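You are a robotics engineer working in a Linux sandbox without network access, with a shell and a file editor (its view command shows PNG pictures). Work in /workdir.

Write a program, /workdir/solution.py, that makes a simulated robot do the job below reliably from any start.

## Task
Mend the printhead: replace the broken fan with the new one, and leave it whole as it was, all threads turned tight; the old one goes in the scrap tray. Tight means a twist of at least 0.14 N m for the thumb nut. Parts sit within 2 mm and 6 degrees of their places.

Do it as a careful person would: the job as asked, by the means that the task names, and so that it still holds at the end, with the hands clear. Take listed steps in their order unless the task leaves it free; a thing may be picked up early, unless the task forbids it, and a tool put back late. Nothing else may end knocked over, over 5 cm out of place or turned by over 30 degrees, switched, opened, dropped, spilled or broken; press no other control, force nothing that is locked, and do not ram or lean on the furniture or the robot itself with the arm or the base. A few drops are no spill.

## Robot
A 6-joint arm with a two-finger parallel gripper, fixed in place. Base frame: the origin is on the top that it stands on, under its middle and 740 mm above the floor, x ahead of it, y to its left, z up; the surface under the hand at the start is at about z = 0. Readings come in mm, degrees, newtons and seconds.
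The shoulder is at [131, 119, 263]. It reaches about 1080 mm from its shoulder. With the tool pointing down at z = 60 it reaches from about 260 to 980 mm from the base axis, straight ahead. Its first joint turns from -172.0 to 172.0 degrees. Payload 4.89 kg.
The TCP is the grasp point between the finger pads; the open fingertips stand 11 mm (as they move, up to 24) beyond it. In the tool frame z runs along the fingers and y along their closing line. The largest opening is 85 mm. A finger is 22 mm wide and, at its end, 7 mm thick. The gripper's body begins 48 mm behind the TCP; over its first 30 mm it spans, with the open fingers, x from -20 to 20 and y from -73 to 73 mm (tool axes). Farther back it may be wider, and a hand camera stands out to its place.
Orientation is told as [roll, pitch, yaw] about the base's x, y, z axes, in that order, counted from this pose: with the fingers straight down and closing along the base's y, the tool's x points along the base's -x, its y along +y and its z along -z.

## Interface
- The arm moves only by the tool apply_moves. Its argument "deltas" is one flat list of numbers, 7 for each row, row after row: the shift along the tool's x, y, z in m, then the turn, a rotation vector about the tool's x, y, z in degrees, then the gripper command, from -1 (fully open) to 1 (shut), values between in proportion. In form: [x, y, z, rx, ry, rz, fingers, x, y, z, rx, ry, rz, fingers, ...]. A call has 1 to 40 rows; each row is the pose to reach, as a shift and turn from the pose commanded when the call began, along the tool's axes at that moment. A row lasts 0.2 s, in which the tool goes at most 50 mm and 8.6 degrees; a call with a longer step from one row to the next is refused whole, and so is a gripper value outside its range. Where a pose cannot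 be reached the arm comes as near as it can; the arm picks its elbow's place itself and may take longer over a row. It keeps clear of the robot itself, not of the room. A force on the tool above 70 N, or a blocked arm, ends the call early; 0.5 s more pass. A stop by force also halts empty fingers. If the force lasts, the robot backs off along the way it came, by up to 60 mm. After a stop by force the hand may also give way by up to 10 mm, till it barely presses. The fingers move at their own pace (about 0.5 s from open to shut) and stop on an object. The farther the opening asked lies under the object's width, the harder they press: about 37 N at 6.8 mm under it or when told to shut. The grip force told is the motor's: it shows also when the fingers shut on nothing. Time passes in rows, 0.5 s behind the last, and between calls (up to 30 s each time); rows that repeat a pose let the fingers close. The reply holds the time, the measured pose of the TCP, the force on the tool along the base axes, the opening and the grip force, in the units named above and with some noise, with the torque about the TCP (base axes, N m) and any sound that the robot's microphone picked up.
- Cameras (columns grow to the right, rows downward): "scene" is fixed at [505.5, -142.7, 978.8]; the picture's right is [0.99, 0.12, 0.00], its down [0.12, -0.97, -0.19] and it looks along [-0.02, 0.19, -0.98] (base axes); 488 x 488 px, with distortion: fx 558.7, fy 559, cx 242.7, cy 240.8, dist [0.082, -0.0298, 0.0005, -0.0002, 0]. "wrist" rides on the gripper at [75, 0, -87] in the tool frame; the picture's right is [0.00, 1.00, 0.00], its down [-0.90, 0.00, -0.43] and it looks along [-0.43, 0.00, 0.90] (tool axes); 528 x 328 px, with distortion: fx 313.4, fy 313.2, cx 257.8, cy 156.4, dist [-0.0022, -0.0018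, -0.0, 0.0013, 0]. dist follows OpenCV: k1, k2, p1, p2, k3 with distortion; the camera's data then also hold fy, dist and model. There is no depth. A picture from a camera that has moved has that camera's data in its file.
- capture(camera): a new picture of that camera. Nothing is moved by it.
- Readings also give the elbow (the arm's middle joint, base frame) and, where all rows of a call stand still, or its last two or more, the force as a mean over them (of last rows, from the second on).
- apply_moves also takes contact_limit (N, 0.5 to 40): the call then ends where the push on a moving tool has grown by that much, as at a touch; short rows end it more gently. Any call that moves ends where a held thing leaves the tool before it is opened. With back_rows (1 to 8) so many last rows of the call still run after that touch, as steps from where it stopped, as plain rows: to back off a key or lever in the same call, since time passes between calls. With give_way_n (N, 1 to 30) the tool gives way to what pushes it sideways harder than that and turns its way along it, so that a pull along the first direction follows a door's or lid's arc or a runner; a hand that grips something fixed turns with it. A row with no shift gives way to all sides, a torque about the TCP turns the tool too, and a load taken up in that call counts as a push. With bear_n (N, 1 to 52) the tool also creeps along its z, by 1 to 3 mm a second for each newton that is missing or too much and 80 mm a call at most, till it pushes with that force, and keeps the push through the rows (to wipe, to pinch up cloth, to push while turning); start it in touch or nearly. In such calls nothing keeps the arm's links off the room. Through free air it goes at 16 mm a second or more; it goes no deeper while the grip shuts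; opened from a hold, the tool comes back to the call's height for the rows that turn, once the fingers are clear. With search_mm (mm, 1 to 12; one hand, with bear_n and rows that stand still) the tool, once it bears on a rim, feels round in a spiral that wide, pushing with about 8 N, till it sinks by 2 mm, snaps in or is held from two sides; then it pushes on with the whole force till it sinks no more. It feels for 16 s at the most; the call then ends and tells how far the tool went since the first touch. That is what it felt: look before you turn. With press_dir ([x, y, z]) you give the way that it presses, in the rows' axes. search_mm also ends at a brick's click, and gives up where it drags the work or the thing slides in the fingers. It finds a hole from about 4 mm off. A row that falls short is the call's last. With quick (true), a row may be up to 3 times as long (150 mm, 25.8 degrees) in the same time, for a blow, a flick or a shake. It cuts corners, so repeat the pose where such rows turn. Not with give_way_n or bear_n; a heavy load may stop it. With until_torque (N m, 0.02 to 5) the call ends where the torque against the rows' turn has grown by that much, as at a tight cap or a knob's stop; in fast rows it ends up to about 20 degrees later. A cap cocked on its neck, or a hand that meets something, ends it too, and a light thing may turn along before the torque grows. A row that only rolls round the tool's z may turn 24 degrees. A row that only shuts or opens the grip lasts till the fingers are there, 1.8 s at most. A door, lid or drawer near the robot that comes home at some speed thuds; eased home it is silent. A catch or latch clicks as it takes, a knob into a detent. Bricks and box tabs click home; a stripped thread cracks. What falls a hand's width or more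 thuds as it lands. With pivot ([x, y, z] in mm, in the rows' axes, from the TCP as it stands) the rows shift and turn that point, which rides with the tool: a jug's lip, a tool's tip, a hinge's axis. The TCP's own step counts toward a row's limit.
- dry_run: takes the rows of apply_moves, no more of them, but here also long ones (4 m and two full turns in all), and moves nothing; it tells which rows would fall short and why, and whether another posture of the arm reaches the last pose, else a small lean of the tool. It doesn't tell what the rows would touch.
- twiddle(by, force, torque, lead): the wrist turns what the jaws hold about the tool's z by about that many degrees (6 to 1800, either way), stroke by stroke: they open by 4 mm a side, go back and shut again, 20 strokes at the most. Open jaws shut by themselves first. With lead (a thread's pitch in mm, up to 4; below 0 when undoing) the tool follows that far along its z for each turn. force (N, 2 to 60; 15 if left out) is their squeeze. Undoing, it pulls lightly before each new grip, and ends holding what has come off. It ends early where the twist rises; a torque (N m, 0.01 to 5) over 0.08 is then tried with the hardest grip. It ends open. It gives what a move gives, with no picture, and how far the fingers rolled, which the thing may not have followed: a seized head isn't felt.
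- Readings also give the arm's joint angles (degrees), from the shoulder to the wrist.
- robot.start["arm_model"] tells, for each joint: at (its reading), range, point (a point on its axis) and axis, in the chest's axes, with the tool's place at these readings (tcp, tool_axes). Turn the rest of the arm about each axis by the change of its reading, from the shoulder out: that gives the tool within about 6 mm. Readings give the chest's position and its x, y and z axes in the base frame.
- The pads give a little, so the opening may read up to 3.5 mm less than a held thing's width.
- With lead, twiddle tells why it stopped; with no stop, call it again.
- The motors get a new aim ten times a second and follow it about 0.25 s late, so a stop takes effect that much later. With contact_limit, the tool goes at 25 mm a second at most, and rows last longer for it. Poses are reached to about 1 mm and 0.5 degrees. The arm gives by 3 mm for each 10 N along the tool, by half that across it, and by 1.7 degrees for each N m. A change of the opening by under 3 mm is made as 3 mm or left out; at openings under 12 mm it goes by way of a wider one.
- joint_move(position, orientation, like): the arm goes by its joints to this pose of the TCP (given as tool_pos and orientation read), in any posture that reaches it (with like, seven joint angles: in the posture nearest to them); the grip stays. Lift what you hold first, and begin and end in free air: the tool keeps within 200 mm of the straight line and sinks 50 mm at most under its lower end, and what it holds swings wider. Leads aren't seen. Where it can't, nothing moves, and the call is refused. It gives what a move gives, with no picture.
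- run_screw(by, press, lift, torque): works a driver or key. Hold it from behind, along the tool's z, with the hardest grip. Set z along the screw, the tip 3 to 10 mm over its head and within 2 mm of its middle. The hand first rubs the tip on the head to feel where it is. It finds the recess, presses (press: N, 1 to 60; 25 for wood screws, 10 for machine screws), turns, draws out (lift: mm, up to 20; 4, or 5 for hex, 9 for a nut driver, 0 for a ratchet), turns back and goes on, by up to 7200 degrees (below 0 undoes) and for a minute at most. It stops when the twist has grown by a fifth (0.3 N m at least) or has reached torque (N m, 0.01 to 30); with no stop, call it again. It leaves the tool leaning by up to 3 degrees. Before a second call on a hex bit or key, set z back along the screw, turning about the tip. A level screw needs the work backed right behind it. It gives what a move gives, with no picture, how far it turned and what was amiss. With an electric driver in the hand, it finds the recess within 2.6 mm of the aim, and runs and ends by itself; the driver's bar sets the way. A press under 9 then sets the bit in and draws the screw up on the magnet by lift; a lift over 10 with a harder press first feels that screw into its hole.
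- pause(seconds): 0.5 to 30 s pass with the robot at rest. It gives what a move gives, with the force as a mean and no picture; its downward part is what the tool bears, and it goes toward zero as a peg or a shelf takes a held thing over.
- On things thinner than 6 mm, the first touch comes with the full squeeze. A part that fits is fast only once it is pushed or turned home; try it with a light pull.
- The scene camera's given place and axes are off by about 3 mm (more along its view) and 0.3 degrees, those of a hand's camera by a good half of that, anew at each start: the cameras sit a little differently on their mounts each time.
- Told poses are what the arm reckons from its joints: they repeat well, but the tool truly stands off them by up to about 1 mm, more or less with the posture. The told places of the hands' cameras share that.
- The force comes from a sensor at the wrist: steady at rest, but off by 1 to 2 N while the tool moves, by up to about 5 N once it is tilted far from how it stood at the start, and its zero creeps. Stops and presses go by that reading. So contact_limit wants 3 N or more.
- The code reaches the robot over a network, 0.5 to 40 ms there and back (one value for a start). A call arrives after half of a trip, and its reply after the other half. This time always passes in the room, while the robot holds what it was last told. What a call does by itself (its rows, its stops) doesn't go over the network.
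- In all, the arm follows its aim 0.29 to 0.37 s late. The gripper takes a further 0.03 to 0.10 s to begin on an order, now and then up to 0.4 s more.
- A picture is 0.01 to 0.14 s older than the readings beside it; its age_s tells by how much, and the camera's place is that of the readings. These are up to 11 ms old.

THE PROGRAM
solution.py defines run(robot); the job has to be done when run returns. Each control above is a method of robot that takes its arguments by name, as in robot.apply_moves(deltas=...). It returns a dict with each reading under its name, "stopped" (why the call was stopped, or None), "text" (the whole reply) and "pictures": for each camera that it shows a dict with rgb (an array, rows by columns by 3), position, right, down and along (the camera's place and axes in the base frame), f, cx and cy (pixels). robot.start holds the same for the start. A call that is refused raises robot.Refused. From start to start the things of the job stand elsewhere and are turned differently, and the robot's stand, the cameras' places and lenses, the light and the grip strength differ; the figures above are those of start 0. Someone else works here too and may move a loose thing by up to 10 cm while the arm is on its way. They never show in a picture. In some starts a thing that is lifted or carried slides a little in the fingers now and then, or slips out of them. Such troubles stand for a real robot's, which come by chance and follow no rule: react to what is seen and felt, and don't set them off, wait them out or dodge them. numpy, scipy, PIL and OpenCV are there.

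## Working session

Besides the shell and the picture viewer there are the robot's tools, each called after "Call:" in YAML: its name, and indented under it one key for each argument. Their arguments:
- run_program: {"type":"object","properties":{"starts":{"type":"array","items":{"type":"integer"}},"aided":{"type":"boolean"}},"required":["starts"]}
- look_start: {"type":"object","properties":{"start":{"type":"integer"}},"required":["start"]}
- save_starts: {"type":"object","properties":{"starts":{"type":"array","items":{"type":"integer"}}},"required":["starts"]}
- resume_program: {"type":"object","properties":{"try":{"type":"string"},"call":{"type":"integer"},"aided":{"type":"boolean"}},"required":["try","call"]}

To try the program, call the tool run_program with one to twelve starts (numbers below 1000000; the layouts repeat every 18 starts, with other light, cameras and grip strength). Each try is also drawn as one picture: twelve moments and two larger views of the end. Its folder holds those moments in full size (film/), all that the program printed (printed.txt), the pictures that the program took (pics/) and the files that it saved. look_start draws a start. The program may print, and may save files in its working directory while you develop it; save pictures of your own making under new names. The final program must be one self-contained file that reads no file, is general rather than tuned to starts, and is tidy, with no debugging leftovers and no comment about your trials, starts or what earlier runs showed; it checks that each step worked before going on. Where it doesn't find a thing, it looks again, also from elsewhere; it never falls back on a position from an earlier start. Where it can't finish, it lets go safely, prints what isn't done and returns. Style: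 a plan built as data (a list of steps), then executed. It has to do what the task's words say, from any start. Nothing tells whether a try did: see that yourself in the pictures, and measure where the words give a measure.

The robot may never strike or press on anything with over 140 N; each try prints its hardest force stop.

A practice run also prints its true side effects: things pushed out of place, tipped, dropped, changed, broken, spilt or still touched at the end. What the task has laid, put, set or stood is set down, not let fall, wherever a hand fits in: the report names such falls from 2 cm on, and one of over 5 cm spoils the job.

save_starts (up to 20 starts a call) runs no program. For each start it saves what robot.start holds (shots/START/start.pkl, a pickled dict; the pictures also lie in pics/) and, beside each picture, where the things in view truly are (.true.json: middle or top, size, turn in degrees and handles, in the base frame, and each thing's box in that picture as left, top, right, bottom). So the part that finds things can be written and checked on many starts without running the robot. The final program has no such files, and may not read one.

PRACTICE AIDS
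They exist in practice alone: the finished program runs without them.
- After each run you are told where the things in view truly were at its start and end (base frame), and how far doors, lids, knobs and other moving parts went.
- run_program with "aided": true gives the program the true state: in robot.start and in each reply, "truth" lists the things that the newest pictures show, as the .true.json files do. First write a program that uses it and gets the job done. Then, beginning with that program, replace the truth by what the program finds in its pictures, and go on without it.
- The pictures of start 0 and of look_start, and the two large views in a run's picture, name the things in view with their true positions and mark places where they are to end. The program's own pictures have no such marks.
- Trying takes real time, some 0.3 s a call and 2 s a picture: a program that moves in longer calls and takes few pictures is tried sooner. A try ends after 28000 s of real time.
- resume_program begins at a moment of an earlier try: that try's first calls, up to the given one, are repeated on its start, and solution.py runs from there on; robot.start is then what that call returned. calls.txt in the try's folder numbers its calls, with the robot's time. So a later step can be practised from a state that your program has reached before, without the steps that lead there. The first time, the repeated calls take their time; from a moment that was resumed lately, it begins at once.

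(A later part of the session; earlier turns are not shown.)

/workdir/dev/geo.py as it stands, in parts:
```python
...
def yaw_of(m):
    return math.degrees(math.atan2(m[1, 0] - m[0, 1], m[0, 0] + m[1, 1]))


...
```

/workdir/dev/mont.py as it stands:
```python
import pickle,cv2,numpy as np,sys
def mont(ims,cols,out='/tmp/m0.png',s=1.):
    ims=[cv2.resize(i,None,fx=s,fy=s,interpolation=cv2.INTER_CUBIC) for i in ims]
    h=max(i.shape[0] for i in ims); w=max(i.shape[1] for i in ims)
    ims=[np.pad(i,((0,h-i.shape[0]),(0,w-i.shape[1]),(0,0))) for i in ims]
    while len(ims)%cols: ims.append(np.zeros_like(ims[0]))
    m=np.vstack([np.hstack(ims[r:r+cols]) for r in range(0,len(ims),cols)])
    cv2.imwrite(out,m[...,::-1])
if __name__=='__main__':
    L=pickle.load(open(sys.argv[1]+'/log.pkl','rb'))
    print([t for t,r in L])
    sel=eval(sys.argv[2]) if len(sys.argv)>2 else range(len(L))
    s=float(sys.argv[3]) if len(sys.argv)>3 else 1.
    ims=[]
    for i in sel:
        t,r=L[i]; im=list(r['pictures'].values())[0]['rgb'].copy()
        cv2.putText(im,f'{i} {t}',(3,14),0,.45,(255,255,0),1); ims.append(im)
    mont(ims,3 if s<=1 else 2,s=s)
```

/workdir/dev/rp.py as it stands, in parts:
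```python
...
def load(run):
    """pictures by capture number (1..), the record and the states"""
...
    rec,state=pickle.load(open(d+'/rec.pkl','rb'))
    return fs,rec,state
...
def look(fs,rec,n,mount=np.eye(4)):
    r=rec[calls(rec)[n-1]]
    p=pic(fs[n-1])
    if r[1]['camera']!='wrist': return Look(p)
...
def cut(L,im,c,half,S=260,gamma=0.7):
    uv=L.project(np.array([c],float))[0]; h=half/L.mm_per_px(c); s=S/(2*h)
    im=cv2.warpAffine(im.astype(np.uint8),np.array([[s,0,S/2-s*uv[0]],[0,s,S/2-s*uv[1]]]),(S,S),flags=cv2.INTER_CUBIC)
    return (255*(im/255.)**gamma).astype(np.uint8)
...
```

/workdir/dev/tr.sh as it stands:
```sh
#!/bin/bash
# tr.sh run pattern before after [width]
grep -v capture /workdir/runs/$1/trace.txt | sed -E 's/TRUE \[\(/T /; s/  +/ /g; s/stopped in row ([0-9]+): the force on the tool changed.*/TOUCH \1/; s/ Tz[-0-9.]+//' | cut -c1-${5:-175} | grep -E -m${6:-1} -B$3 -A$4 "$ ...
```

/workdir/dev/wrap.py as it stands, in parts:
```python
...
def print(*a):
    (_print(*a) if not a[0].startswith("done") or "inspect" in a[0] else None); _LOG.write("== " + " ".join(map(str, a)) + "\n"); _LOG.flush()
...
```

View /workdir/runs/017_start20/film.png

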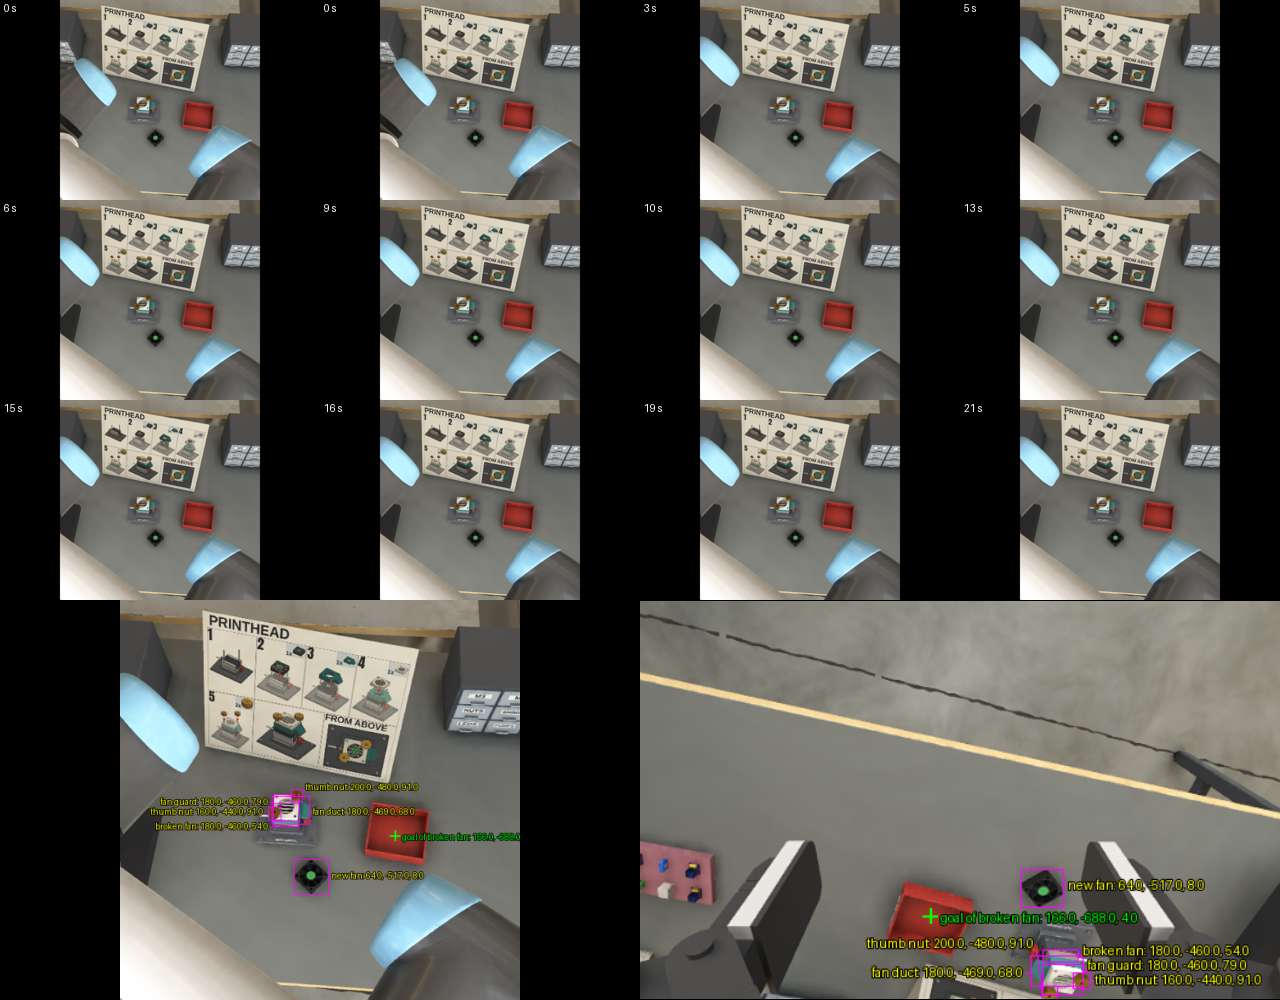

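```bash
cd /workdir; python3 -c "
import pickle
for k in range(36):
    s=pickle.load(open(f'/workdir/shots/{k}/start.pkl','rb')); print(k,s['tool_pos'],s['orientation'][2],s['joint angles'][:5], s['pictures']['scene']['position'])"
```

```text
0 [460.3, -82.4, 287.3] 0.0 [-31.0, -10.2, 0.0, 123.0, 112.7] [ 505.5 -142.7  978.8]
1 [543.9, 28.4, 376.7] -0.2 [-12.7, -2.7, 0.0, 102.8, 100.1] [341.4 -67.5 922.7]
2 [164.9, -561.6, 318.7] 0.1 [-93.0, 11.2, 0.0, 96.6, 107.7] [ -425.9 -1121.2  1080.9]
3 [67.9, 505.5, 285.5] -0.1 [73.7, 4.0, 0.0, 110.0, 113.9] [-213.8  560.6 1291.8]
4 [453.5, -325.6, 347.7] 0.0 [-54.8, 1.8, 0.0, 102.7, 104.5] [ 822.  -180.2  984.9]
5 [249.3, -423.4, 352.7] 0.0 [-82.7, -5.0, 0.0, 108.5, 103.5] [ -63.2 -621.2  941.7]
6 [627.4, 29.6, 374.8] 0.0 [-10.7, 8.8, 0.0, 90.9, 99.8] [ 634.8 -996.2  715.1]
7 [433.1, -259.8, 329.4] 0.1 [-52.0, -5.5, 0.0, 112.5, 107.0] [ 420.3 -593.5  925.8]
8 [574.7, -237.6, 290.9] 0.0 [-38.4, 11.8, 0.0, 100.0, 111.9] [ 617.7 -103.3  973.6]
9 [458.2, -454.0, 371.6] 0.0 [-61.6, 13.9, 0.0, 85.2, 99.1] [  977.  -1232.8   742.7]
10 [-175.7, 532.3, 383.4] 0.0 [100.6, 10.6, 0.0, 87.4, 98.1] [-54.8 866.2 969.8]
11 [540.2, 46.5, 297.2] 0.0 [-10.6, 0.1, 0.0, 112.2, 112.3] [ 300.9 -379.7 1043.5]
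12 [-13.0, 508.2, 312.8] 0.0 [83.1, 3.6, 0.0, 106.1, 109.7] [-193.4  996.4 1325.3]
13 [432.4, 358.1, 321.8] 0.0 [28.8, 3.6, 0.0, 104.7, 108.3] [ -90.1  378.4 1036.2]
14 [476.3, 46.7, 374.5] -0.1 [-12.2, -12.3, 0.0, 111.4, 99.2] [ 744.2 -180.9  935.2]
15 [89.4, 475.1, 361.0] 0.0 [70.1, -3.5, 0.0, 105.9, 102.3] [-168.7  811.5 1297.5]
16 [272.4, 379.2, 287.4] 0.1 [42.9, -6.2, 0.0, 119.7, 113.5] [ 588.  -206.8  986.6]
17 [377.9, -464.9, 382.5] 0.0 [-69.4, 8.0, 0.0, 90.7, 98.7] [ -11.6 -742.1  944.3]
18 [564.9, -64.7, 289.9] 0.0 [-22.6, 4.2, 0.0, 109.1, 113.3] [567.8 -99.1 983.5]
19 [584.0, 59.4, 280.4] -0.1 [-8.3, 7.2, 0.0, 107.3, 114.5] [1110.3 -131.5  620.1]
20 [-235.2, -739.3, 465.1] 0.1 [-121.5, 54.3, 0.0, 5.8, 60.1] [-256.4 -556.1 1050.1]
21 [-237.7, 506.9, 348.3] 0.0 [107.3, 12.3, 0.0, 90.7, 102.9] [ -81.7  716.2 1062.9]
22 [637.8, 82.5, 336.7] 0.1 [-5.1, 12.1, 0.0, 92.7, 104.8] [ 819.4 -181.3  934.7]
23 [268.3, -431.3, 329.4] 0.0 [-80.5, -1.9, 0.0, 109.2, 107.2] [ -49.  -618.7  946.1]
24 [346.3, -372.7, 312.4] 0.1 [-69.0, -2.5, 0.0, 112.4, 109.9] [ 755.4 -826.   731.1]
25 [495.9, 113.6, 357.5] -0.1 [-2.6, -7.1, 0.0, 109.6, 102.5] [ 187.1 -374.5  995.7]
26 [598.8, 179.4, 371.5] 0.0 [4.8, 8.9, 0.0, 91.3, 100.2] [ 759.1 -304.1 1241.2]
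27 [134.1, -440.9, 276.8] 0.0 [-97.9, -3.7, 0.0, 119.2, 115.4] [ 300.7 -482.   998.9]
28 [-289.1, 528.2, 328.4] 0.0 [111.2, 19.0, 0.0, 85.0, 104.1] [-103.7  482.7 1049.9]
29 [452.8, -411.9, 299.3] 0.1 [-60.0, 11.7, 0.0, 98.9, 110.5] [ 342.3 -764.9 1331.7]
30 [-159.1, 509.4, 353.2] 0.0 [99.3, 7.6, 0.0, 95.5, 103.1] [ -60.8  733.6 1031.7]
31 [-159.8, 502.4, 301.0] 0.1 [99.4, 9.0, 0.0, 101.9, 110.6] [-131.7  819.1  997.2]
32 [420.1, -315.3, 291.6] 0.0 [-57.5, -0.1, 0.0, 113.3, 113.2] [ 736.3 -436.3 1256.3]
33 [8.5, 454.9, 304.6] 0.0 [79.4, -3.8, 0.0, 114.8, 111.0] [-80.7 568.1 964.9]
34 [642.1, -7.7, 334.0] 0.0 [-14.1, 12.0, 0.0, 93.2, 105.2] [ 460.4 -109.2  936.5]
35 [469.3, -424.7, 319.5] -0.2 [-59.3, 13.6, 0.0, 93.4, 106.9] [-173.8 -329.2 1278.1]
```

```bash
cd /workdir; grep -E "^==|INJECT" runs/017_start25/trace.txt | cut -c1-120 | tail -32; dev/tr.sh 017_start25 "^537 " 14 0 200
```

```text
== take the duct off: the part slipped out of the fingers
== done: take the duct off
== done: put the broken fan in the scrap tray
241 INJECT drop of new fan at [501.2, -260.1, 121.5]
== fit the new fan: the part slipped out of the fingers
== fit the new fan: the new fan is not where it was
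== fit the new fan: the new fan is not where it was
354 INJECT drop of new fan at [466.6, -394.6, 66.9]
== fit the new fan: the part slipped out of the fingers
407 INJECT drop of new fan at [487.5, -234.5, 94.3]
== fit the new fan: the part slipped out of the fingers
== done: fit the new fan
445 INJECT drop of duct at [487.8, -235.8, 96.7]
== fit the duct: the part slipped out of the fingers
== done: fit the duct
== done: fit the guard
== tighten the first nut: the part slipped out of the fingers
== tighten the first nut: the arm fell short of a pose
== tighten the first nut: the arm fell short of a pose
== tighten the first nut: the hand met something on its way
== tighten the first nut: the arm fell short of a pose
== tighten the first nut: the hand met something on its way down
== tighten the first nut: the arm fell short of a pose
== tighten the first nut: the hand met something on its way down
== tighten the first nut: the arm fell short of a pose
== tighten the first nut: the arm fell short of a pose
== tighten the first nut: the arm fell short of a pose
== tighten the first nut: the arm fell short of a pose
== tighten the first nut: the arm fell short of a pose
== tighten the first nut: the arm fell short of a pose
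== Not done: tighten the first nut; tighten the second nut; inspect the printhead
== withdraw the hand: the arm fell short of a pose
== tighten the first nut: the part slipped out of the fingers
513 apply [2] t988.8 [531.3, -241.5, 125.5] [-0.3, 0.2, -0.6] F[0.3, -0.8, -0.9] w85.2 f0.1 j7 -41.0 
515 apply [15] t992.4 [530.4, -239.8, 230.6] [0.1, -0.2, 78.3] F[0.4, -0.8, -1.1] w85.2 f0.1 j7 -120.0 
518 apply [21] t997.3 [531.2, -241.7, 230.0] [-0.1, -0.1, -41.5] F[0.1, -0.4, -1.0] w85.2 f0.2 j7 -0.3 
521 apply [21] t1002.1 [531.3, -239.5, 230.1] [-0.1, 0.2, -161.5] F[0.1, -0.5, -0.6] w85.2 f0.0 j7 119.8 
524 apply [8] t1004.5 [539.4, -252.9, 135.6] [0.3, -0.2, -162.1] F[0.1, -0.8, -0.8] w85.2 f0.2 j7 120.0 
527 apply [21] t1009.3 [540.3, -253.0, 135.4] [0.0, 0.3, -42.1] F[-0.3, -0.7, -0.6] w85.2 f0.0 j7 0.0 
530 apply [21] t1014.2 [540.0, -252.2, 134.9] [-0.2, -0.1, 78.0] F[0.0, -0.7, -1.0] w85.2 f0.0 j7 -120.1 
 # identify nut 1 [ 541.49 -252.82 15.7 ] yaw 174.8 tilt 14.3 merit 0.52 T [540.0, -250.0, 15.0], 166.0, 42), ([417.0, -294.0, 8.0], 73.0, 0)]
 # grasp nut 1 [-11.01 2.95 22.25 -42.81 5.64 159.78] 22 6.50 10.49 T [540.0, -250.0, 15.0], 166.0, 42), ([417.0, -294.0, 8.0], 73.0, 0)]
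533 apply [2] t1016.7 [540.0, -252.2, 134.9] [-0.2, -0.1, 77.9] F[0.0, -0.4, -0.9] w35.5 f0.1 j7 -120.1 
534 apply [21] t1021.5 [556.6, -255.1, 110.2] [-2.9, 15.8, -21.0] F[0.1, -0.1, -0.9] w35.5 f0.0 j7 -16.3 
535 apply [10, 6] t1024.1 [557.4, -255.2, 74.6] [-2.8, 15.9, -21.5] F[0.1, -0.3, -0.8] w35.5 f0.1 j7 -15.9 
 # confirm nut 1 [ 541.86 -253. 13.79] yaw -177.4 tilt 15.9 merit 0.55 T [540.0, -250.0, 15.0], 166.0, 42), ([417.0, -294.0, 8.0], 73.0, 0)]
537 apply [10, 7] t1026.8 [547.7, -252.4, 37.5] [-5.5, 15.0, -14.6] F[0.4, -0.3, -0.7] w35.5 f0.1 j7 -21.7 
```

```bash
cd /workdir; dev/tr.sh 017_start25 "^543 " 0 62 190 | grep -v "^5.. apply \[2[12]\] "
```

```text
549 apply [20] t1047.7 [542.4, -253.4, 230.1] [-0.1, 0.0, -161.8] F[0.0, -0.7, -0.9] w85.2 f0.1 j7 119.8 
552 apply [8] t1050.0 [541.1, -248.1, 135.4] [0.0, 0.0, -161.3] F[-0.1, -0.7, -0.8] w85.2 f0.1 j7 119.7 
555 apply [20] t1054.7 [541.3, -248.9, 135.2] [0.1, 0.1, -41.5] F[0.0, -1.0, -0.6] w85.2 f0.0 j7 -0.2 
 # identify nut 1 [ 543.86 -250.49 19.18] yaw -155.4 tilt 138.0 merit 0.55 T [544.0, -246.0, 15.0], 138.0, 43), ([417.0, -294.0, 8.0], 73.0, 0)]
 # grasp nut 1 [ 9.26 16.03 -0.76 -51.8 89.72 43.47] 22 10.17 38.54 T [544.0, -246.0, 15.0], 138.0, 43), ([417.0, -294.0, 8.0], 73.0, 0)]
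561 apply [2] t1061.9 [541.5, -249.0, 135.6] [-0.1, 0.1, 78.1] F[-0.1, -0.8, -1.0] w36.5 f0.0 j7 -119.8 
562 apply [31] t1068.7 [527.5, -217.3, 108.8] [7.4, -39.5, -82.6] F[-10.9, -0.8, 36.1] w39.2 f8.6 j7 44.5 
== tighten the first nut: the arm fell short of a pose
 # grasp nut 1 [ 9.26 16.03 -0.76 -51.8 89.72 43.47] 22 10.17 38.54 T [544.0, -246.0, 15.0], 138.0, 43), ([417.0, -294.0, 8.0], 73.0, 0)]
564 apply [2] t1069.8 [527.4, -217.4, 108.7] [7.4, -39.5, -82.6] F[-11.4, -0.9, 36.0] w39.2 f8.9 j7 44.5 
565 apply [8] t1071.6 [534.8, -214.5, 105.4] [10.2, -36.8, -82.8] F[2.8, 1.2, 0.4] w36.5 f0.1 j7 43.9 stopped in row 7: the force on the tool passed its limit at 70 N (the readi
566 apply [1] t1072.4 [534.5, -215.4, 135.0] [10.3, -36.8, -82.9] F[1.5, -0.5, -2.2] w36.5 f0.1 j7 43.8 
== tighten the first nut: the hand met something on its way
 # grasp nut 1 [ 9.26 16.03 -0.76 -51.8 89.72 43.47] 22 10.17 38.54 T [544.0, -246.0, 15.0], 138.0, 43), ([417.0, -294.0, 8.0], 73.0, 0)]
568 apply [8] t1074.6 [528.7, -216.6, 109.0] [7.6, -39.9, -82.7] F[-10.3, 0.7, 35.3] w38.8 f8.5 j7 44.5 
== tighten the first nut: the arm fell short of a pose
 # grasp nut 1 [ 9.26 16.03 -0.76 -51.8 89.72 43.47] 22 10.17 38.54 T [544.0, -246.0, 15.0], 138.0, 43), ([417.0, -294.0, 8.0], 73.0, 0)]
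570 apply [2] t1075.6 [528.3, -216.7, 108.8] [7.5, -39.8, -82.6] F[-11.9, 2.1, 36.5] w39.2 f8.7 j7 44.4 
571 apply [9] t1078.6 [527.6, -218.6, 99.4] [8.2, -38.4, -82.7] F[-25.4, -7.3, 47.0] w41.5 f17.1 j7 44.0 
572 apply [10, 6] t1079.5 [527.7, -218.6, 97.9] [8.1, -39.0, -82.9] F[2.1, 0.8, 1.6] w37.5 f0.1 j7 44.2 TOUCH 2
573 apply [1] t1080.9 [527.1, -219.6, 112.2] [8.2, -38.9, -82.9] F[1.6, -0.3, -2.7] w37.2 f0.0 j7 44.0 
== tighten the first nut: the hand met something on its way down
 # grasp nut 1 [ 9.26 16.03 -0.76 -51.8 89.72 43.47] 22 10.17 38.54 T [544.0, -246.0, 15.0], 138.0, 43), ([417.0, -294.0, 8.0], 73.0, 0)]
575 apply [9] t1083.9 [527.8, -217.2, 109.3] [7.5, -39.2, -82.6] F[-12.5, -0.6, 36.5] w38.5 f9.0 j7 44.4 
== tighten the first nut: the arm fell short of a pose
 # grasp nut 1 [ 9.26 16.03 -0.76 -51.8 89.72 43.47] 22 10.17 38.54 T [544.0, -246.0, 15.0], 138.0, 43), ([417.0, -294.0, 8.0], 73.0, 0)]
577 apply [2] t1085.0 [527.8, -217.2, 109.3] [7.5, -39.2, -82.6] F[-12.3, -0.6, 36.5] w38.5 f8.7 j7 44.4 
578 apply [9] t1087.9 [528.5, -217.9, 99.6] [8.1, -38.8, -82.6] F[-23.7, -7.5, 49.9] w41.5 f17.1 j7 44.0 
579 apply [10, 6] t1088.9 [535.2, -211.7, 84.4] [8.9, -37.6, -82.2] F[6.4, 4.9, 1.8] w37.2 f0.1 j7 44.4 TOUCH 2
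580 apply [1] t1089.7 [535.0, -211.9, 97.3] [9.5, -37.4, -82.6] F[5.2, 3.6, -3.9] w37.2 f0.0 j7 44.2 
== tighten the first nut: the hand met something on its way down
 # grasp nut 1 [ 9.26 16.03 -0.76 -51.8 89.72 43.47] 22 10.17 38.54 T [544.0, -246.0, 15.0], 138.0, 43), ([417.0, -294.0, 8.0], 73.0, 0)]
582 apply [9] t1092.7 [526.0, -220.0, 109.3] [7.1, -39.8, -82.4] F[-14.5, -4.2, 33.3] w39.5 f10.6 j7 44.0 
== tighten the first nut: the arm fell short of a pose
 # grasp nut 1 [ 9.26 16.03 -0.76 -51.8 89.72 43.47] 22 10.17 38.54 T [544.0, -246.0, 15.0], 138.0, 43), ([417.0, -294.0, 8.0], 73.0, 0)]
584 apply [2] t1093.8 [526.1, -219.9, 109.4] [7.1, -39.8, -82.4] F[-14.4, -4.0, 33.2] w39.5 f11.0 j7 44.0 
585 apply [9] t1096.7 [530.7, -216.6, 101.5] [8.7, -38.7, -82.9] F[-16.2, -5.2, 49.6] w40.8 f12.6 j7 44.4 
== tighten the first nut: the arm fell short of a pose
 # grasp nut 1 [ 9.26 16.03 -0.76 -51.8 89.72 43.47] 22 10.17 38.54 T [544.0, -246.0, 15.0], 138.0, 43), ([417.0, -294.0, 8.0], 73.0, 0)]
587 apply [2] t1097.8 [530.5, -216.7, 101.3] [8.7, -38.7, -82.9] F[-17.4, -5.6, 47.5] w40.8 f13.0 j7 44.2 
588 apply [9] t1100.8 [537.9, -211.6, 81.9] [9.7, -36.1, -82.2] F[6.9, 8.2, 16.5] w37.5 f0.0 j7 44.1 
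== tighten the first nut: the arm fell short of a pose
 # grasp nut 1 [ 9.26 16.03 -0.76 -51.8 89.72 43.47] 22 10.17 38.54 T [544.0, -246.0, 15.0], 138.0, 43), ([417.0, -294.0, 8.0], 73.0, 0)]
590 apply [10] t1103.5 [520.4, -223.7, 105.5] [8.2, -39.9, -83.4] F[-30.2, -12.2, 42.3] w42.0 f19.1 j7 43.6 
== tighten the first nut: the arm fell short of a pose
 # grasp nut 1 [ 9.26 16.03 -0.76 -51.8 89.72 43.47] 22 10.17 38.54 T [544.0, -246.0, 15.0], 138.0, 43), ([417.0, -294.0, 8.0], 73.0, 0)]
592 apply [2] t1104.5 [528.9, -218.7, 89.9] [9.9, -38.0, -83.4] F[2.3, 2.8, 2.1] w38.5 f0.0 j7 43.8 
== tighten the first nut: the arm fell short of a pose
 # grasp nut 1 [ 9.26 16.03 -0.76 -51.8 89.72 43.47] 22 10.17 38.54 T [544.0, -246.0, 15.0], 138.0, 43), ([417.0, -294.0, 8.0], 73.0, 0)]
594 apply [2] t1105.5 [528.9, -218.7, 89.9] [9.9, -38.0, -83.4] F[2.3, 2.9, 2.0] w38.5 f0.0 j7 43.8 
595 apply [10] t1108.7 [526.4, -218.0, 108.2] [7.0, -39.6, -82.3] F[-17.2, -1.4, 37.2] w39.5 f12.2 j7 44.1 
== tighten the first nut: the arm fell short of a pose
== Not done: tighten the first nut; tighten the second nut; inspect the printhead
596 apply [5] t1110.3 [527.1, -222.1, 236.1] [8.7, -38.1, -82.5] F[1.8, 0.3, -2.6] w36.0 f0.0 j7 43.0 
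== withdraw the hand: the arm fell short of a pose
597 apply [1] t1111.1 [527.6, -222.3, 250.4] [8.8, -38.2, -82.6] F[2.0, -0.3, -2.4] w36.0 f0.1 j7 43.0 
wall 524
```

```bash
cd /workdir; cat dev/find.py; cat dev/shapes.py
```

```text
from shapes import *
#--
# ---------------------------------------------------------------- colours

class Look(View):
    """A picture with masks of its colours, judged against the bench, its commonest plain grey."""

    def __init__(self, picture, mount=np.eye(4), hidden=()):
        super().__init__(picture, mount)
        soft = cv2.GaussianBlur(self.rgb, (0, 0), 1.3) + 8
        level = np.log(soft)
        steep = np.sqrt(sum((cv2.Sobel(level, cv2.CV_32F, *axis, ksize=3) / 8) ** 2
                            for axis in ((1, 0), (0, 1))).max(2))
        grey = soft.mean(2)
        dull = (steep < 0.02) & (np.ptp(soft, axis=2) < 0.38 * grey) & (grey > 65) & (grey < 205)
        bench = np.median(soft[dull] if dull.sum() > 500 else soft.reshape(-1, 3), axis=0)
        r, g, b = np.moveaxis((self.smooth + 8) / bench, 2, 0)
        light = (r + g + b) / 3
        tint = (np.maximum(np.maximum(r, g), b) - np.minimum(np.minimum(r, g), b)) / light
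        self.clear = np.ones(grey.shape, np.uint8)
        for lump in hidden:
            cv2.fillConvexPoly(self.clear, cv2.convexHull(self.project(lump).astype(np.int32)), 0)
        masks = {
            "brass": (b < 0.68 * g) & (r > 1.05 * g) & (r < 1.9 * g),
            "teal": (g > 1.4 * r) & (b > 0.76 * g) & (b < 1.15 * g),
            "green": (g > 1.3 * r) & (b < 0.74 * g) & (g > 0.6),
            "red": (r > 1.9 * g) & (r > 1.9 * b),
            "white": (light > min(1.4, 235 / bench.mean())) & (tint < 0.35),
            "black": (light < 0.5) & (tint < 0.45),
            "tan": (r > 1.1 * b) & (r < 1.6 * b) & (r < 1.25 * g) & (g > b) & (light < 1.45),
            "bench": (light > 0.55) & (light < 1.4) & (tint < 0.16) & (steep < 0.035),
        }
        self.masks = {colour: mask * self.clear for colour, mask in masks.items()}
        self.masks["paper"] = self._paper()

    def _paper(self):
        """Where large white sheets are, with all that is drawn on them."""
        white = cv2.morphologyEx(self.masks["white"], cv2.MORPH_CLOSE, disc(2))
        white = cv2.morphologyEx(white, cv2.MORPH_OPEN, disc(2))
        paper = np.zeros_like(white)
        for contour in cv2.findContours(white, cv2.RETR_EXTERNAL, cv2.CHAIN_APPROX_SIMPLE)[0]:
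            hull = cv2.convexHull(contour)
            corners = self.on_level(hull[:, 0].astype(float), 100.0)[:, :2]
            if cv2.contourArea(corners.astype(np.float32)) > 6000:
                cv2.fillConvexPoly(paper, hull, 1)
        return paper

    def shows(self, uv, margin=2):
        return self.inside(uv, margin) & (sample(self.clear, uv) > 0)

    def share(self, colour, points):
        """Which part of these points of the base frame shows this colour."""
        uv = self.project(points)
        uv = uv[self.shows(uv)]
        return float(sample(self.masks[colour], uv).mean()) if len(uv) else 0.0

    def body(self, own):
        """Where things of this kind's colours are, with their holes filled."""
        mask = self.masks[own.colour] | self.masks[own.label or own.colour]
        mask = cv2.morphologyEx(cv2.morphologyEx(mask, cv2.MORPH_CLOSE, disc(1)), cv2.MORPH_OPEN, disc(1))
        return ndimage.binary_fill_holes(mask).astype(np.uint8)

    def blobs(self, mask, z, least, most):
        """Middles, on level z, of the patches of a mask whose area (mm2) is in this range."""
        _, _, stats, middles = cv2.connectedComponentsWithStats(mask)
        found = []
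        for pixels, uv in zip(stats[1:, cv2.CC_STAT_AREA], middles[1:]):
            if pixels < 8:
                continue
            here, right, below = self.on_level(uv + [(0, 0), (1, 0), (0, 1)], z)
            if least < pixels * abs(np.cross(right - here, below - here)[2]) < most:
                found.append(here)
        return found


def guess_heads(look):
    """Rough poses of what looks like the whole printhead, the likeliest first."""
    nuts = look.blobs(cv2.morphologyEx(look.masks["brass"], cv2.MORPH_CLOSE, disc(1)), 96, 120, 1300)
    top, around = grid(span(24, 4), span(24, 4), [84.0]), ring(95, 20, 60)
    ranked = []
    for a in nuts:
        for b in nuts:
            gap = np.linalg.norm(a - b)
            if not 46 < gap < 68:
                continue
            head = pose((*(a + b)[:2] / 2, 0), math.degrees(math.atan2(*(a - b)[1::-1])) - 45)
            white = look.share("white", apply(head, top))
            paper = max(look.share(colour, apply(head, around)) for colour in ("paper", "white"))
            score = min(white, 0.4) + 0.6 * spout_share(look, head) - 2 * paper - abs(gap - 56.6) / 40
            if white > 0.15 and score > 0:
                ranked.append((score, head))
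    return [head for _, head in sorted(ranked, key=lambda entry: -entry[0])]


def spout_share(look, head):
    return look.share("teal", apply(head, grid([30, 34, 38], span(12, 4), [71.0])))


# ---------------------------------------------------------------- fitting shapes to pictures

def in_picture(look, edges, m, frame):
    """Pixels of edges at pose m (or at many), and the outward unit normals there."""
    to_camera = inv(frame) @ m
    sight = edges.points - inv(to_camera)[..., None, :3, 3]
    across = np.cross(edges.along, sight)
    across *= np.sign((across * edges.out).sum(-1, keepdims=True))
    normals = unit(across @ np.swapaxes(to_camera[..., :2, :3], -1, -2))
    return look.project(apply(m, edges.points), frame), normals


def find_edges(look, uv, normals, reach):
    """For each pixel the likeliest edge along its normal: how far off it lies, and a weight."""
    steps = span(reach + 1, 0.5)
    across = np.column_stack([normals[:, 1], -normals[:, 0]])
    line = uv[:, None] + steps[:, None] * normals[:, None]
    profile = sum(sample(look.smooth, line + k * across[:, None]) for k in (-0.8, 0, 0.8)) / 3
    slope = np.sqrt(((profile[:, 2:] - profile[:, :-2]) ** 2).mean(2))
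    before, here, after = slope[:, :-2], slope[:, 1:-1], slope[:, 2:]
    steps = steps[2:-2]
    merit = np.where((here >= before) & (here > after), np.sqrt(here) * np.exp(-(steps / reach) ** 2), 0)
    best = (np.arange(len(uv)), merit.argmax(1))
    bend = np.minimum(before[best] - 2 * here[best] + after[best], -1e-6)
    offset = steps[best[1]] + np.clip(0.25 * (before[best] - after[best]) / bend, -0.5, 0.5)
    return offset, here[best] ** 2 / (here[best] ** 2 + 3.5 ** 2) * (merit[best] > 0)


def fit_edges(looks, shape, place, spread, reaches):
    """Least squares of a shape's edges against pictures.

    `place(x)` gives the shape's pose and a correction of the camera for the unknowns x, whose
    prior is zero with the given spread. Each sort of edge may also seem a little wider or
    narrower, as blur and glare make it. Returns x and the share of edge points that fit.
    """
    count, sorts = len(spread), BAR + 1
    prior = np.r_[np.asarray(spread, float) ** -2, np.full(sorts, 0.15 ** -2)]
    x, share = np.zeros(count), 0.0
    for reach in reaches:
        m, mount = place(x)
        varied = [place(x + 0.01 * step) for step in np.eye(count)]
        rows, offsets, weights = [], [], []
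        for look in looks:
            edges, bounding = shape.seen_from(apply(inv(m), look.eye))
            uv, normals = in_picture(look, edges, m, look.frame @ mount)
            moved = [look.project(apply(other, edges.points), look.frame @ shift) for other, shift in varied]
            slopes = np.column_stack([((p - uv) * normals).sum(1) / 0.01 for p in moved])
            offset, weight = find_edges(look, uv, normals, reach)
            shown = look.shows(uv, reach + 3)
            rows.append(np.hstack([slopes, np.eye(sorts)[np.where(bounding, ROUND, edges.sort)]])[shown])
            offsets.append(offset[shown])
            weights.append(weight[shown])
        matrix, offsets, weights = map(np.concatenate, (rows, offsets, weights))
        change = np.zeros(len(prior))
        for scale in (reach, reach / 2, reach / 4, reach / 4):
            trust = weights / (1 + ((offsets - matrix @ change) / scale) ** 2) ** 2 / 0.5 ** 2
            pull = matrix.T @ (trust * offsets)
            pull[:count] -= prior[:count] * x
            change = np.linalg.solve(matrix.T @ (trust[:, None] * matrix) + np.diag(prior), pull)
        x = x + change[:count]
        fitting = np.minimum(1, 1.5 * weights) * (np.abs(offsets - matrix @ change) < 0.8)
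        share = float(fitting.sum() / max(len(fitting), 50 * len(looks)))
    return x, share


def calibrate(looks, head):
    """The camera's true seat on its mount, and the head's pose, from looks all round the head."""
    x, share = fit_edges(looks, head_top(), lambda x: (head @ nudge(x[:6]), nudge(x[6:])),
                         (5, 5, 0.05, 0.1, 0.1, 5, 3, 3, 3, 0.3, 0.3, 0.3), (6, 5, 4, 3, 2, 2, 1.5, 1.5))
    return inv(looks[0].told) @ looks[0].frame @ nudge(x[6:]), head @ nudge(x[:6]), share


def colour_merit(looks, own, m):
    """How well (0 to 1) the colours agree with a thing at pose m: its body, and the side its label is on."""
    bodies, labels = [], []
    for look in looks:
        eye = apply(inv(m), look.eye)
        edges, bounding = own.shape.seen_from(eye)
        bodies.append(look.share(own.colour, apply(m, (edges.points - 1.8 * edges.out)[bounding])))
        face = unit(eye)[2]
        if own.label and abs(face) > 0.3:
            label = look.share(own.label, apply(m, ring(4.5, math.copysign(own.height / 2, face))))
            labels.append(label if face > 0 else 1 - label)
    return min(1.0, 0.3 + 1.4 * np.mean(bodies)) * min(1.0, 0.4 + 0.8 * np.mean(labels or [1.0]))


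def refine(looks, own, guess, spread, axes=np.eye(4)):
    """The pose near a guess at which a thing fits the pictures, and its merit (0 to 1)."""
    x, share = fit_edges(looks, own.shape, lambda x: (nudged(guess, x, axes), np.eye(4)), spread, (4, 3, 2, 2, 1.5))
    m = nudged(guess, x, axes)
    return m, share * colour_merit(looks, own, m)


class Rater:
    """Rates many poses of a thing at once, by blurred edges and by where its colour ends."""

    def __init__(self, looks, own, near, blur):
        self.looks, self.fields = looks, []
        self.edges = pick(own.shape.edges, slice(None, None, 3))
        for look in looks:
            pixels = max(0.7, blur / look.mm_per_px(near))
            soft = cv2.GaussianBlur(look.rgb, (0, 0), 1.0)
            gx, gy = (cv2.Sobel(soft, cv2.CV_32F, *axis, ksize=3) / 8 for axis in ((1, 0), (0, 1)))
            strength = (gx * gx + gy * gy).mean(2, keepdims=True)
            lie = np.dstack([(gx * gx - gy * gy).mean(2), (2 * gx * gy).mean(2)]) / np.sqrt(strength * (strength + 100) + 1e-6)
            body = look.body(own).astype(np.float32)
            ends = np.dstack([cv2.Sobel(body, cv2.CV_32F, *axis, ksize=3) / -8 for axis in ((1, 0), (0, 1))])
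            field = np.dstack([lie, 3 * ends]) * cv2.erode(look.clear, disc(1))[..., None]
            self.fields.append(pixels * cv2.GaussianBlur(field, (0, 0), pixels))

    def __call__(self, poses):
        if len(poses) > 1500:
            return np.concatenate([self(some) for some in np.array_split(poses, len(poses) // 1000 + 1)])
        total = 0
        for look, field in zip(self.looks, self.fields):
            seen, bounding = facing(self.edges, unit(apply(inv(poses), look.eye[None]) - self.edges.points))
            uv, normals = in_picture(look, self.edges, poses, look.frame)
            (a, b, c, d), (x, y) = np.moveaxis(sample(field, uv), 2, 0), np.moveaxis(normals, 2, 0)
            total += ((a * (x * x - y * y) + b * 2 * x * y) * seen).sum(1) / (seen.sum(1) + 5)
            total += ((c * x + d * y) * bounding).sum(1) / (bounding.sum(1) + 5)
        return total


def best_fit(looks, own, seeds, spread, axes=np.eye(4), tries=3, blur=1.0):
    """The best fitting pose, and its merit, from many seeds that each may be off by the spread."""
    chance = np.random.default_rng(0)
    near = seeds[:, :3, 3].mean(0)
    rate = Rater(looks, own, near, blur)
    chosen = []
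    for m in seeds[np.argsort(-rate(seeds))[:600]]:
        if len(chosen) < 3 * tries and all(np.abs(m[:3, 3] - other[:3, 3]).max() > 5 or m[:3, 2] @ other[:3, 2] < 0.9
                                           or abs(m[:3, 0] @ other[:3, 0]) < 0.9 for other in chosen):
            chosen.append(m)
    for scale in (0.7, 0.5, 0.35, 0.25, 0.15):
        if scale == 0.35 and blur > 1:
            rate = Rater(looks, own, near, 1.0)
        noise = np.vstack([np.zeros(6), chance.normal(size=(60, 6)) * spread * scale])
        swarms = np.array([nudged(m, noise, axes) for m in chosen])
        scores = rate(swarms.reshape(-1, 4, 4)).reshape(len(chosen), -1)
        chosen = swarms[np.arange(len(chosen)), scores.argmax(1)]
    best = chosen[np.argsort(-scores.max(1))[:tries]]
    return max((refine(looks, own, m, spread, axes) for m in best), key=lambda fit: fit[1])


def fit_any_way(looks, own, near, ground):
    """The pose, and its merit, of a thing that lies in any attitude within about 45 mm of a point."""
    level = ground.values.min()
    places = grid(near[0] + span(45, 3), near[1] + span(45, 3), level + np.arange(6.0, 112, 3))
    density = np.where((places[:, 2] > ground.at(places)) & (places[:, 2] < ground.at(places, 24) + 0.6 * own.width), 1.0, 0.3)
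    for look in looks:
        sigma = 0.3 * own.width / look.mm_per_px(near)
        density = density * (0.1 + sample(cv2.GaussianBlur(look.body(own).astype(np.float32), (0, 0), sigma), look.project(places)))
    middle = places[density.argmax()]
    chance = np.random.default_rng(0)
    count = {15: 1500, 90: 5000}.get(own.period, 8000)
    seeds = nudge(np.column_stack([middle + chance.normal(size=(count, 3)) * own.width / np.array([14, 14, 9]),
                                   Rotation.random(count, 0).as_rotvec(degrees=True)]))
    flat = np.array([pose(yaw=yaw) @ side for yaw in range(0, own.period, 6) for side in (np.eye(4), FLIP)])
    seeds[:count // 3, :3, :3] = flat[chance.integers(len(flat), size=count // 3), :3, :3]
    corners = apply(seeds[::2], own.shape.corners)
    seeds[::2, 2, 3] -= (corners[..., 2] - ground.at(corners)).min(1)
    seeds[:, 2, 3] += np.maximum(0, level - own.shape.foot(seeds))
    m, merit = best_fit(looks, own, seeds, (4, 4, 4, 10, 10, 10), tries=5, blur=own.width / 20)
    twins = [m @ pose(yaw=yaw) @ side for yaw in ((0, 90) if own.period == 180 else (0,)) for side in (np.eye(4), FLIP)]
    return max((refine(looks, own, twin, (3, 3, 3, 5, 5, 5)) for twin in twins), key=lambda fit: fit[1])
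from geo import *
#--
# ---------------------------------------------------------------- shapes
# A part's frame lies in its middle, z towards the face that is on top in the printhead.
# The head's frame lies on the bench under the stack, with x towards the duct's spout.

HOLES = [(20, 20), (-20, -20), (20, -20), (-20, 20)]
STUDS = HOLES[:2]
NUTS = {"nut 1": STUDS[0], "nut 2": STUDS[1]}
STUD_TOP = 91.0
ROUND, SHARP, BORE, RIM, HUB, BAR = range(6)

# For each edge point: its direction, the normals of the two faces that meet there, the way out and its sort.
Edges = namedtuple("Edges", "points along left right out sort")


def pick(edges, keep):
    return Edges(*(column[keep] for column in edges))


def joined(many):
    return Edges(*map(np.concatenate, zip(*many)))


def carried(m, edges):
    return Edges(apply(m, edges.points), *(column @ m[:3, :3].T for column in edges[1:5]), edges.sort)


def hull_edges(hull, pitch):
    rows = []
    for face, (corners, neighbours) in enumerate(zip(hull.simplices, hull.neighbors)):
        for k, other in enumerate(neighbours):
            left, right = hull.equations[[face, other], :3]
            if other > face and left @ right < 0.9999:
                a, b = hull.points[np.delete(corners, k)]
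                count = max(1, round(np.linalg.norm(b - a) / pitch))
                rows += [(a + (b - a) * (n + 0.5) / count, unit(b - a), left, right, unit(left + right),
                          SHARP if left @ right < 0.75 else ROUND) for n in range(count)]
    return Edges(*map(np.array, zip(*rows)))


def circle(radius, z, sort, middle=(0, 0), count=12):
    """A round mark on a face."""
    out, face = ring(1, count=count), np.tile((0, 0, np.sign(z)), (count, 1))
    return Edges(ring(radius, z, count, middle), np.cross(face, out), face, face, out, np.full(count, sort))


def slab(half_x, half_y, half_z, rounding):
    corner = ring(rounding, count=12)[:4, :2] + (half_x - rounding, half_y - rounding)
    return np.array([(sx * x, sy * y, sz * half_z) for x, y in corner for sx, sy, sz in grid(*[(1, -1)] * 3)])


class Shape:
    """Convex lumps, given by their corners, with marks on their faces."""

    def __init__(self, lumps, marks, pitch=2.2):
        self.lumps, self.marks = lumps, joined(marks)
        self.corners = np.vstack(lumps)
        hulls = [ConvexHull(lump) for lump in lumps]
        self.planes = [hull.equations for hull in hulls]
        edges = joined([hull_edges(hull, pitch) for hull in hulls] + [self.marks])
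        touching = sum((edges.points @ planes[:, :3].T + planes[:, 3]).max(1) < 0.1 for planes in self.planes)
        self.edges = pick(edges, touching < 2)

    def foot(self, m):
        return apply(m, self.corners)[..., 2].min(-1)

    def seen_from(self, eye):
        """The edges that an eye at this place of the shape's frame sees, and which of them bound the shape."""
        sight = unit(eye - self.edges.points)
        seen, bounding = facing(self.edges, sight)
        for planes in self.planes:
            height = self.edges.points @ planes[:, :3].T + planes[:, 3]
            rate = sight @ planes[:, :3].T + 1e-9
            enter = np.where(rate < 0, -height / rate, 0).max(1)
            leave = np.where(rate > 0, -height / rate, np.inf).min(1)
            seen &= (height.max(1) < 0.1) | (leave < enter)
        return pick(self.edges, seen), bounding[seen]


def facing(edges, sight):
    left, right = (sight * edges.left).sum(-1), (sight * edges.right).sum(-1)
    bounding = ((left > 0) != (right > 0)) & (edges.sort <= SHARP)
    least = np.where(edges.sort == SHARP, 0.0, 0.35)
    return np.where(edges.sort == ROUND, bounding, np.maximum(left, right) > least), bounding


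def plate_marks(half_z, opening):
    return [mark for z in (half_z, -half_z) for mark in
            [circle(2.5, z, BORE, hole) for hole in HOLES] + [circle(opening, z, RIM, count=48)]]


def guard_bars():
    x, y, side, face = grid(span(7.5, 2.5), (-10.87, -3.63, 3.63, 10.87), (1, -1), (1, -1)).T
    ahead, aside, up = (np.outer(factor, axis) for factor, axis in zip((1 + 0 * x, side, face), np.eye(3)))
    return Edges(np.column_stack([x, y + 1.05 * side, 3 * face]), ahead, up, up, aside, np.full(len(x), BAR))


SPOUT = np.array([(x, side * y, z) for x, y, z in ((26.95, 16, 7), (34, 16, 7), (46, 14, -7), (26.95, 14, -7))
                  for side in (1, -1)])
NUT = Shape([np.vstack([ring(radius, z, 36) for z in ends]) for radius, ends in ((10.9, (7.5, -2.5)), (5, (-2.5, -7.5)))],
            [circle(2.4, z, BORE) for z in (7.5, -7.5)], pitch=1.6)
GUARD = Shape([slab(25, 25, 4.5, 3)], plate_marks(4.5, 16.5) + [guard_bars()])
DUCT = Shape([slab(27, 27, 7, 3), SPOUT], plate_marks(7, 16.5))
FAN = Shape([slab(25, 25, 7.5, 3.5)], plate_marks(7.5, 23) + [circle(8.7, 7.5, HUB, count=28)])
TRAY = Shape([grid((55, -55), (60, -60), (15, -15))], [circle(1, 15, HUB, count=1)], pitch=5)

# colour: its body's; label: that of the sticker on its top; area: the patch it makes in a picture (mm2);
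# width: across the grip; period: the turn after which it is the same; seat: its middle's height in the head.
Kind = namedtuple("Kind", "shape colour label area width height period seat")
KINDS = {
    "nut": Kind(NUT, "brass", None, (150, 1300), 22, 15, 15, 91.5),
    "guard": Kind(GUARD, "white", None, (350, 5000), 50, 9, 180, 79.5),
    "duct": Kind(DUCT, "teal", None, (600, 7000), 54, 14, 360, 68.0),
    "old fan": Kind(FAN, "tan", "red", (600, 5500), 50, 15, 90, 53.5),
    "new fan": Kind(FAN, "black", "green", (600, 6500), 50, 15, 90, 53.5),
    "tray": Kind(TRAY, "red", None, (4000, 26000), 110, 30, 180, 0.0),
}
FLIP = pose(roll=180)


def kind(name):
    return KINDS["nut" if name.startswith("nut") else name]


def head_top():
    """The guard and both nuts as one shape, in the head's frame."""
    parts = [(GUARD, pose((0, 0, kind("guard").seat)))] + [(NUT, pose((*stud, kind("nut").seat))) for stud in STUDS]
    return Shape([apply(m, lump) for shape, m in parts for lump in shape.lumps],
                 [carried(m, shape.marks) for shape, m in parts])
```

```bash
cd /workdir; cat dev/rp.py; grep -E "^(52[5-9]|53[0-6]|55[0-9]|560) capture" runs/017_start25/trace.txt
```

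```text
import sys,json,glob,pickle; sys.path.insert(0,'/workdir/dev')
from mont import *
from job import *
import builtins
builtins.note=lambda *a:None
np.set_printoptions(precision=2,suppress=True,linewidth=200)
def load(run):
    """pictures by capture number (1..), the record and the states"""
    d=f'/workdir/runs/{run}'; fs=sorted(glob.glob(d+'/pics/*.png'),key=lambda f:int(f.split('/')[-1].split('_')[0]))[2:]
    rec,state=pickle.load(open(d+'/rec.pkl','rb'))
    return fs,rec,state
def pic(f):
    j=json.load(open(f[:-4]+'.json')); j['rgb']=cv2.imread(f)[...,::-1].copy(); return j
def calls(rec): return [i for i,r in enumerate(rec) if r[0]=='capture']
def look(fs,rec,n,mount=np.eye(4)):
    r=rec[calls(rec)[n-1]]
    p=pic(fs[n-1])
    if r[1]['camera']!='wrist': return Look(p)
    T=r[2].get('truth'); r=[x[2] for x in rec[:calls(rec)[n-1]] if 'orientation' in x[2]][-1]; ro,pi,ya=r['orientation']; h=pose(r['tool_pos'],ya,pi,ro)
    L=Look(p,mount,[apply(h,l) for l in finger_lumps(r['grip_width'])]); L.hand=h; L.truth=T; return L
def overlay(L,own,m,col=(255,0,255),im=None):
    im=L.rgb.astype(np.uint8).copy() if im is None else im
    e,_=own.shape.seen_from(apply(inv(m),L.eye))
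    for u,v in L.project(apply(m,e.points)): 
        if 0<=u<im.shape[1]-1 and 0<=v<im.shape[0]-1: im[int(round(v)),int(round(u))]=col
    return im
def cut(L,im,c,half,S=260,gamma=0.7):
    uv=L.project(np.array([c],float))[0]; h=half/L.mm_per_px(c); s=S/(2*h)
    im=cv2.warpAffine(im.astype(np.uint8),np.array([[s,0,S/2-s*uv[0]],[0,s,S/2-s*uv[1]]]),(S,S),flags=cv2.INTER_CUBIC)
    return (255*(im/255.)**gamma).astype(np.uint8)
def paint(L,*cols):
    pal=[(255,0,0),(0,255,0),(0,0,255),(255,255,0)]; im=L.rgb.copy()*0.6
    for c,p in zip(cols,pal): im[L.masks[c]>0]=p
    return im.astype(np.uint8)
525 capture wrist pic 124
528 capture wrist pic 125
531 capture wrist pic 126
536 capture wrist pic 127
550 capture wrist pic 130
553 capture wrist pic 131
556 capture wrist pic 132
559 capture wrist pic 133
```

```bash
cd /workdir; cat dev/mont.py | head -20; cat > dev/a.py <<'E'
from rp import *
fs,rec,st=load('017_start25'); s=st['tighten the first nut']; mount=s['mount']; print(s['head'][:3,3],yaw_of(s['head']))
ims=[]
for ns,c in (((124,125,126,127),(540,-250,15)),((131,132,133,130),(544,-246,15))):
  for n in ns:
    L=look(fs,rec,n,mount); ims.append(cut(L,L.rgb,c,45,300,0.8))
mont(ims,4)
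E
cd dev; python3 a.py
```

```text
import pickle,cv2,numpy as np,sys
def mont(ims,cols,out='/tmp/m0.png',s=1.):
    ims=[cv2.resize(i,None,fx=s,fy=s,interpolation=cv2.INTER_CUBIC) for i in ims]
    h=max(i.shape[0] for i in ims); w=max(i.shape[1] for i in ims)
    ims=[np.pad(i,((0,h-i.shape[0]),(0,w-i.shape[1]),(0,0))) for i in ims]
    while len(ims)%cols: ims.append(np.zeros_like(ims[0]))
    m=np.vstack([np.hstack(ims[r:r+cols]) for r in range(0,len(ims),cols)])
    cv2.imwrite(out,m[...,::-1])
if __name__=='__main__':
    L=pickle.load(open(sys.argv[1]+'/log.pkl','rb'))
    print([t for t,r in L])
    sel=eval(sys.argv[2]) if len(sys.argv)>2 else range(len(L))
    s=float(sys.argv[3]) if len(sys.argv)>3 else 1.
    ims=[]
    for i in sel:
        t,r=L[i]; im=list(r['pictures'].values())[0]['rgb'].copy()
        cv2.putText(im,f'{i} {t}',(3,14),0,.45,(255,255,0),1); ims.append(im)
    mont(ims,3 if s<=1 else 2,s=s)
[ 487.4  -234.13    0.26] -45.269568579034306
```

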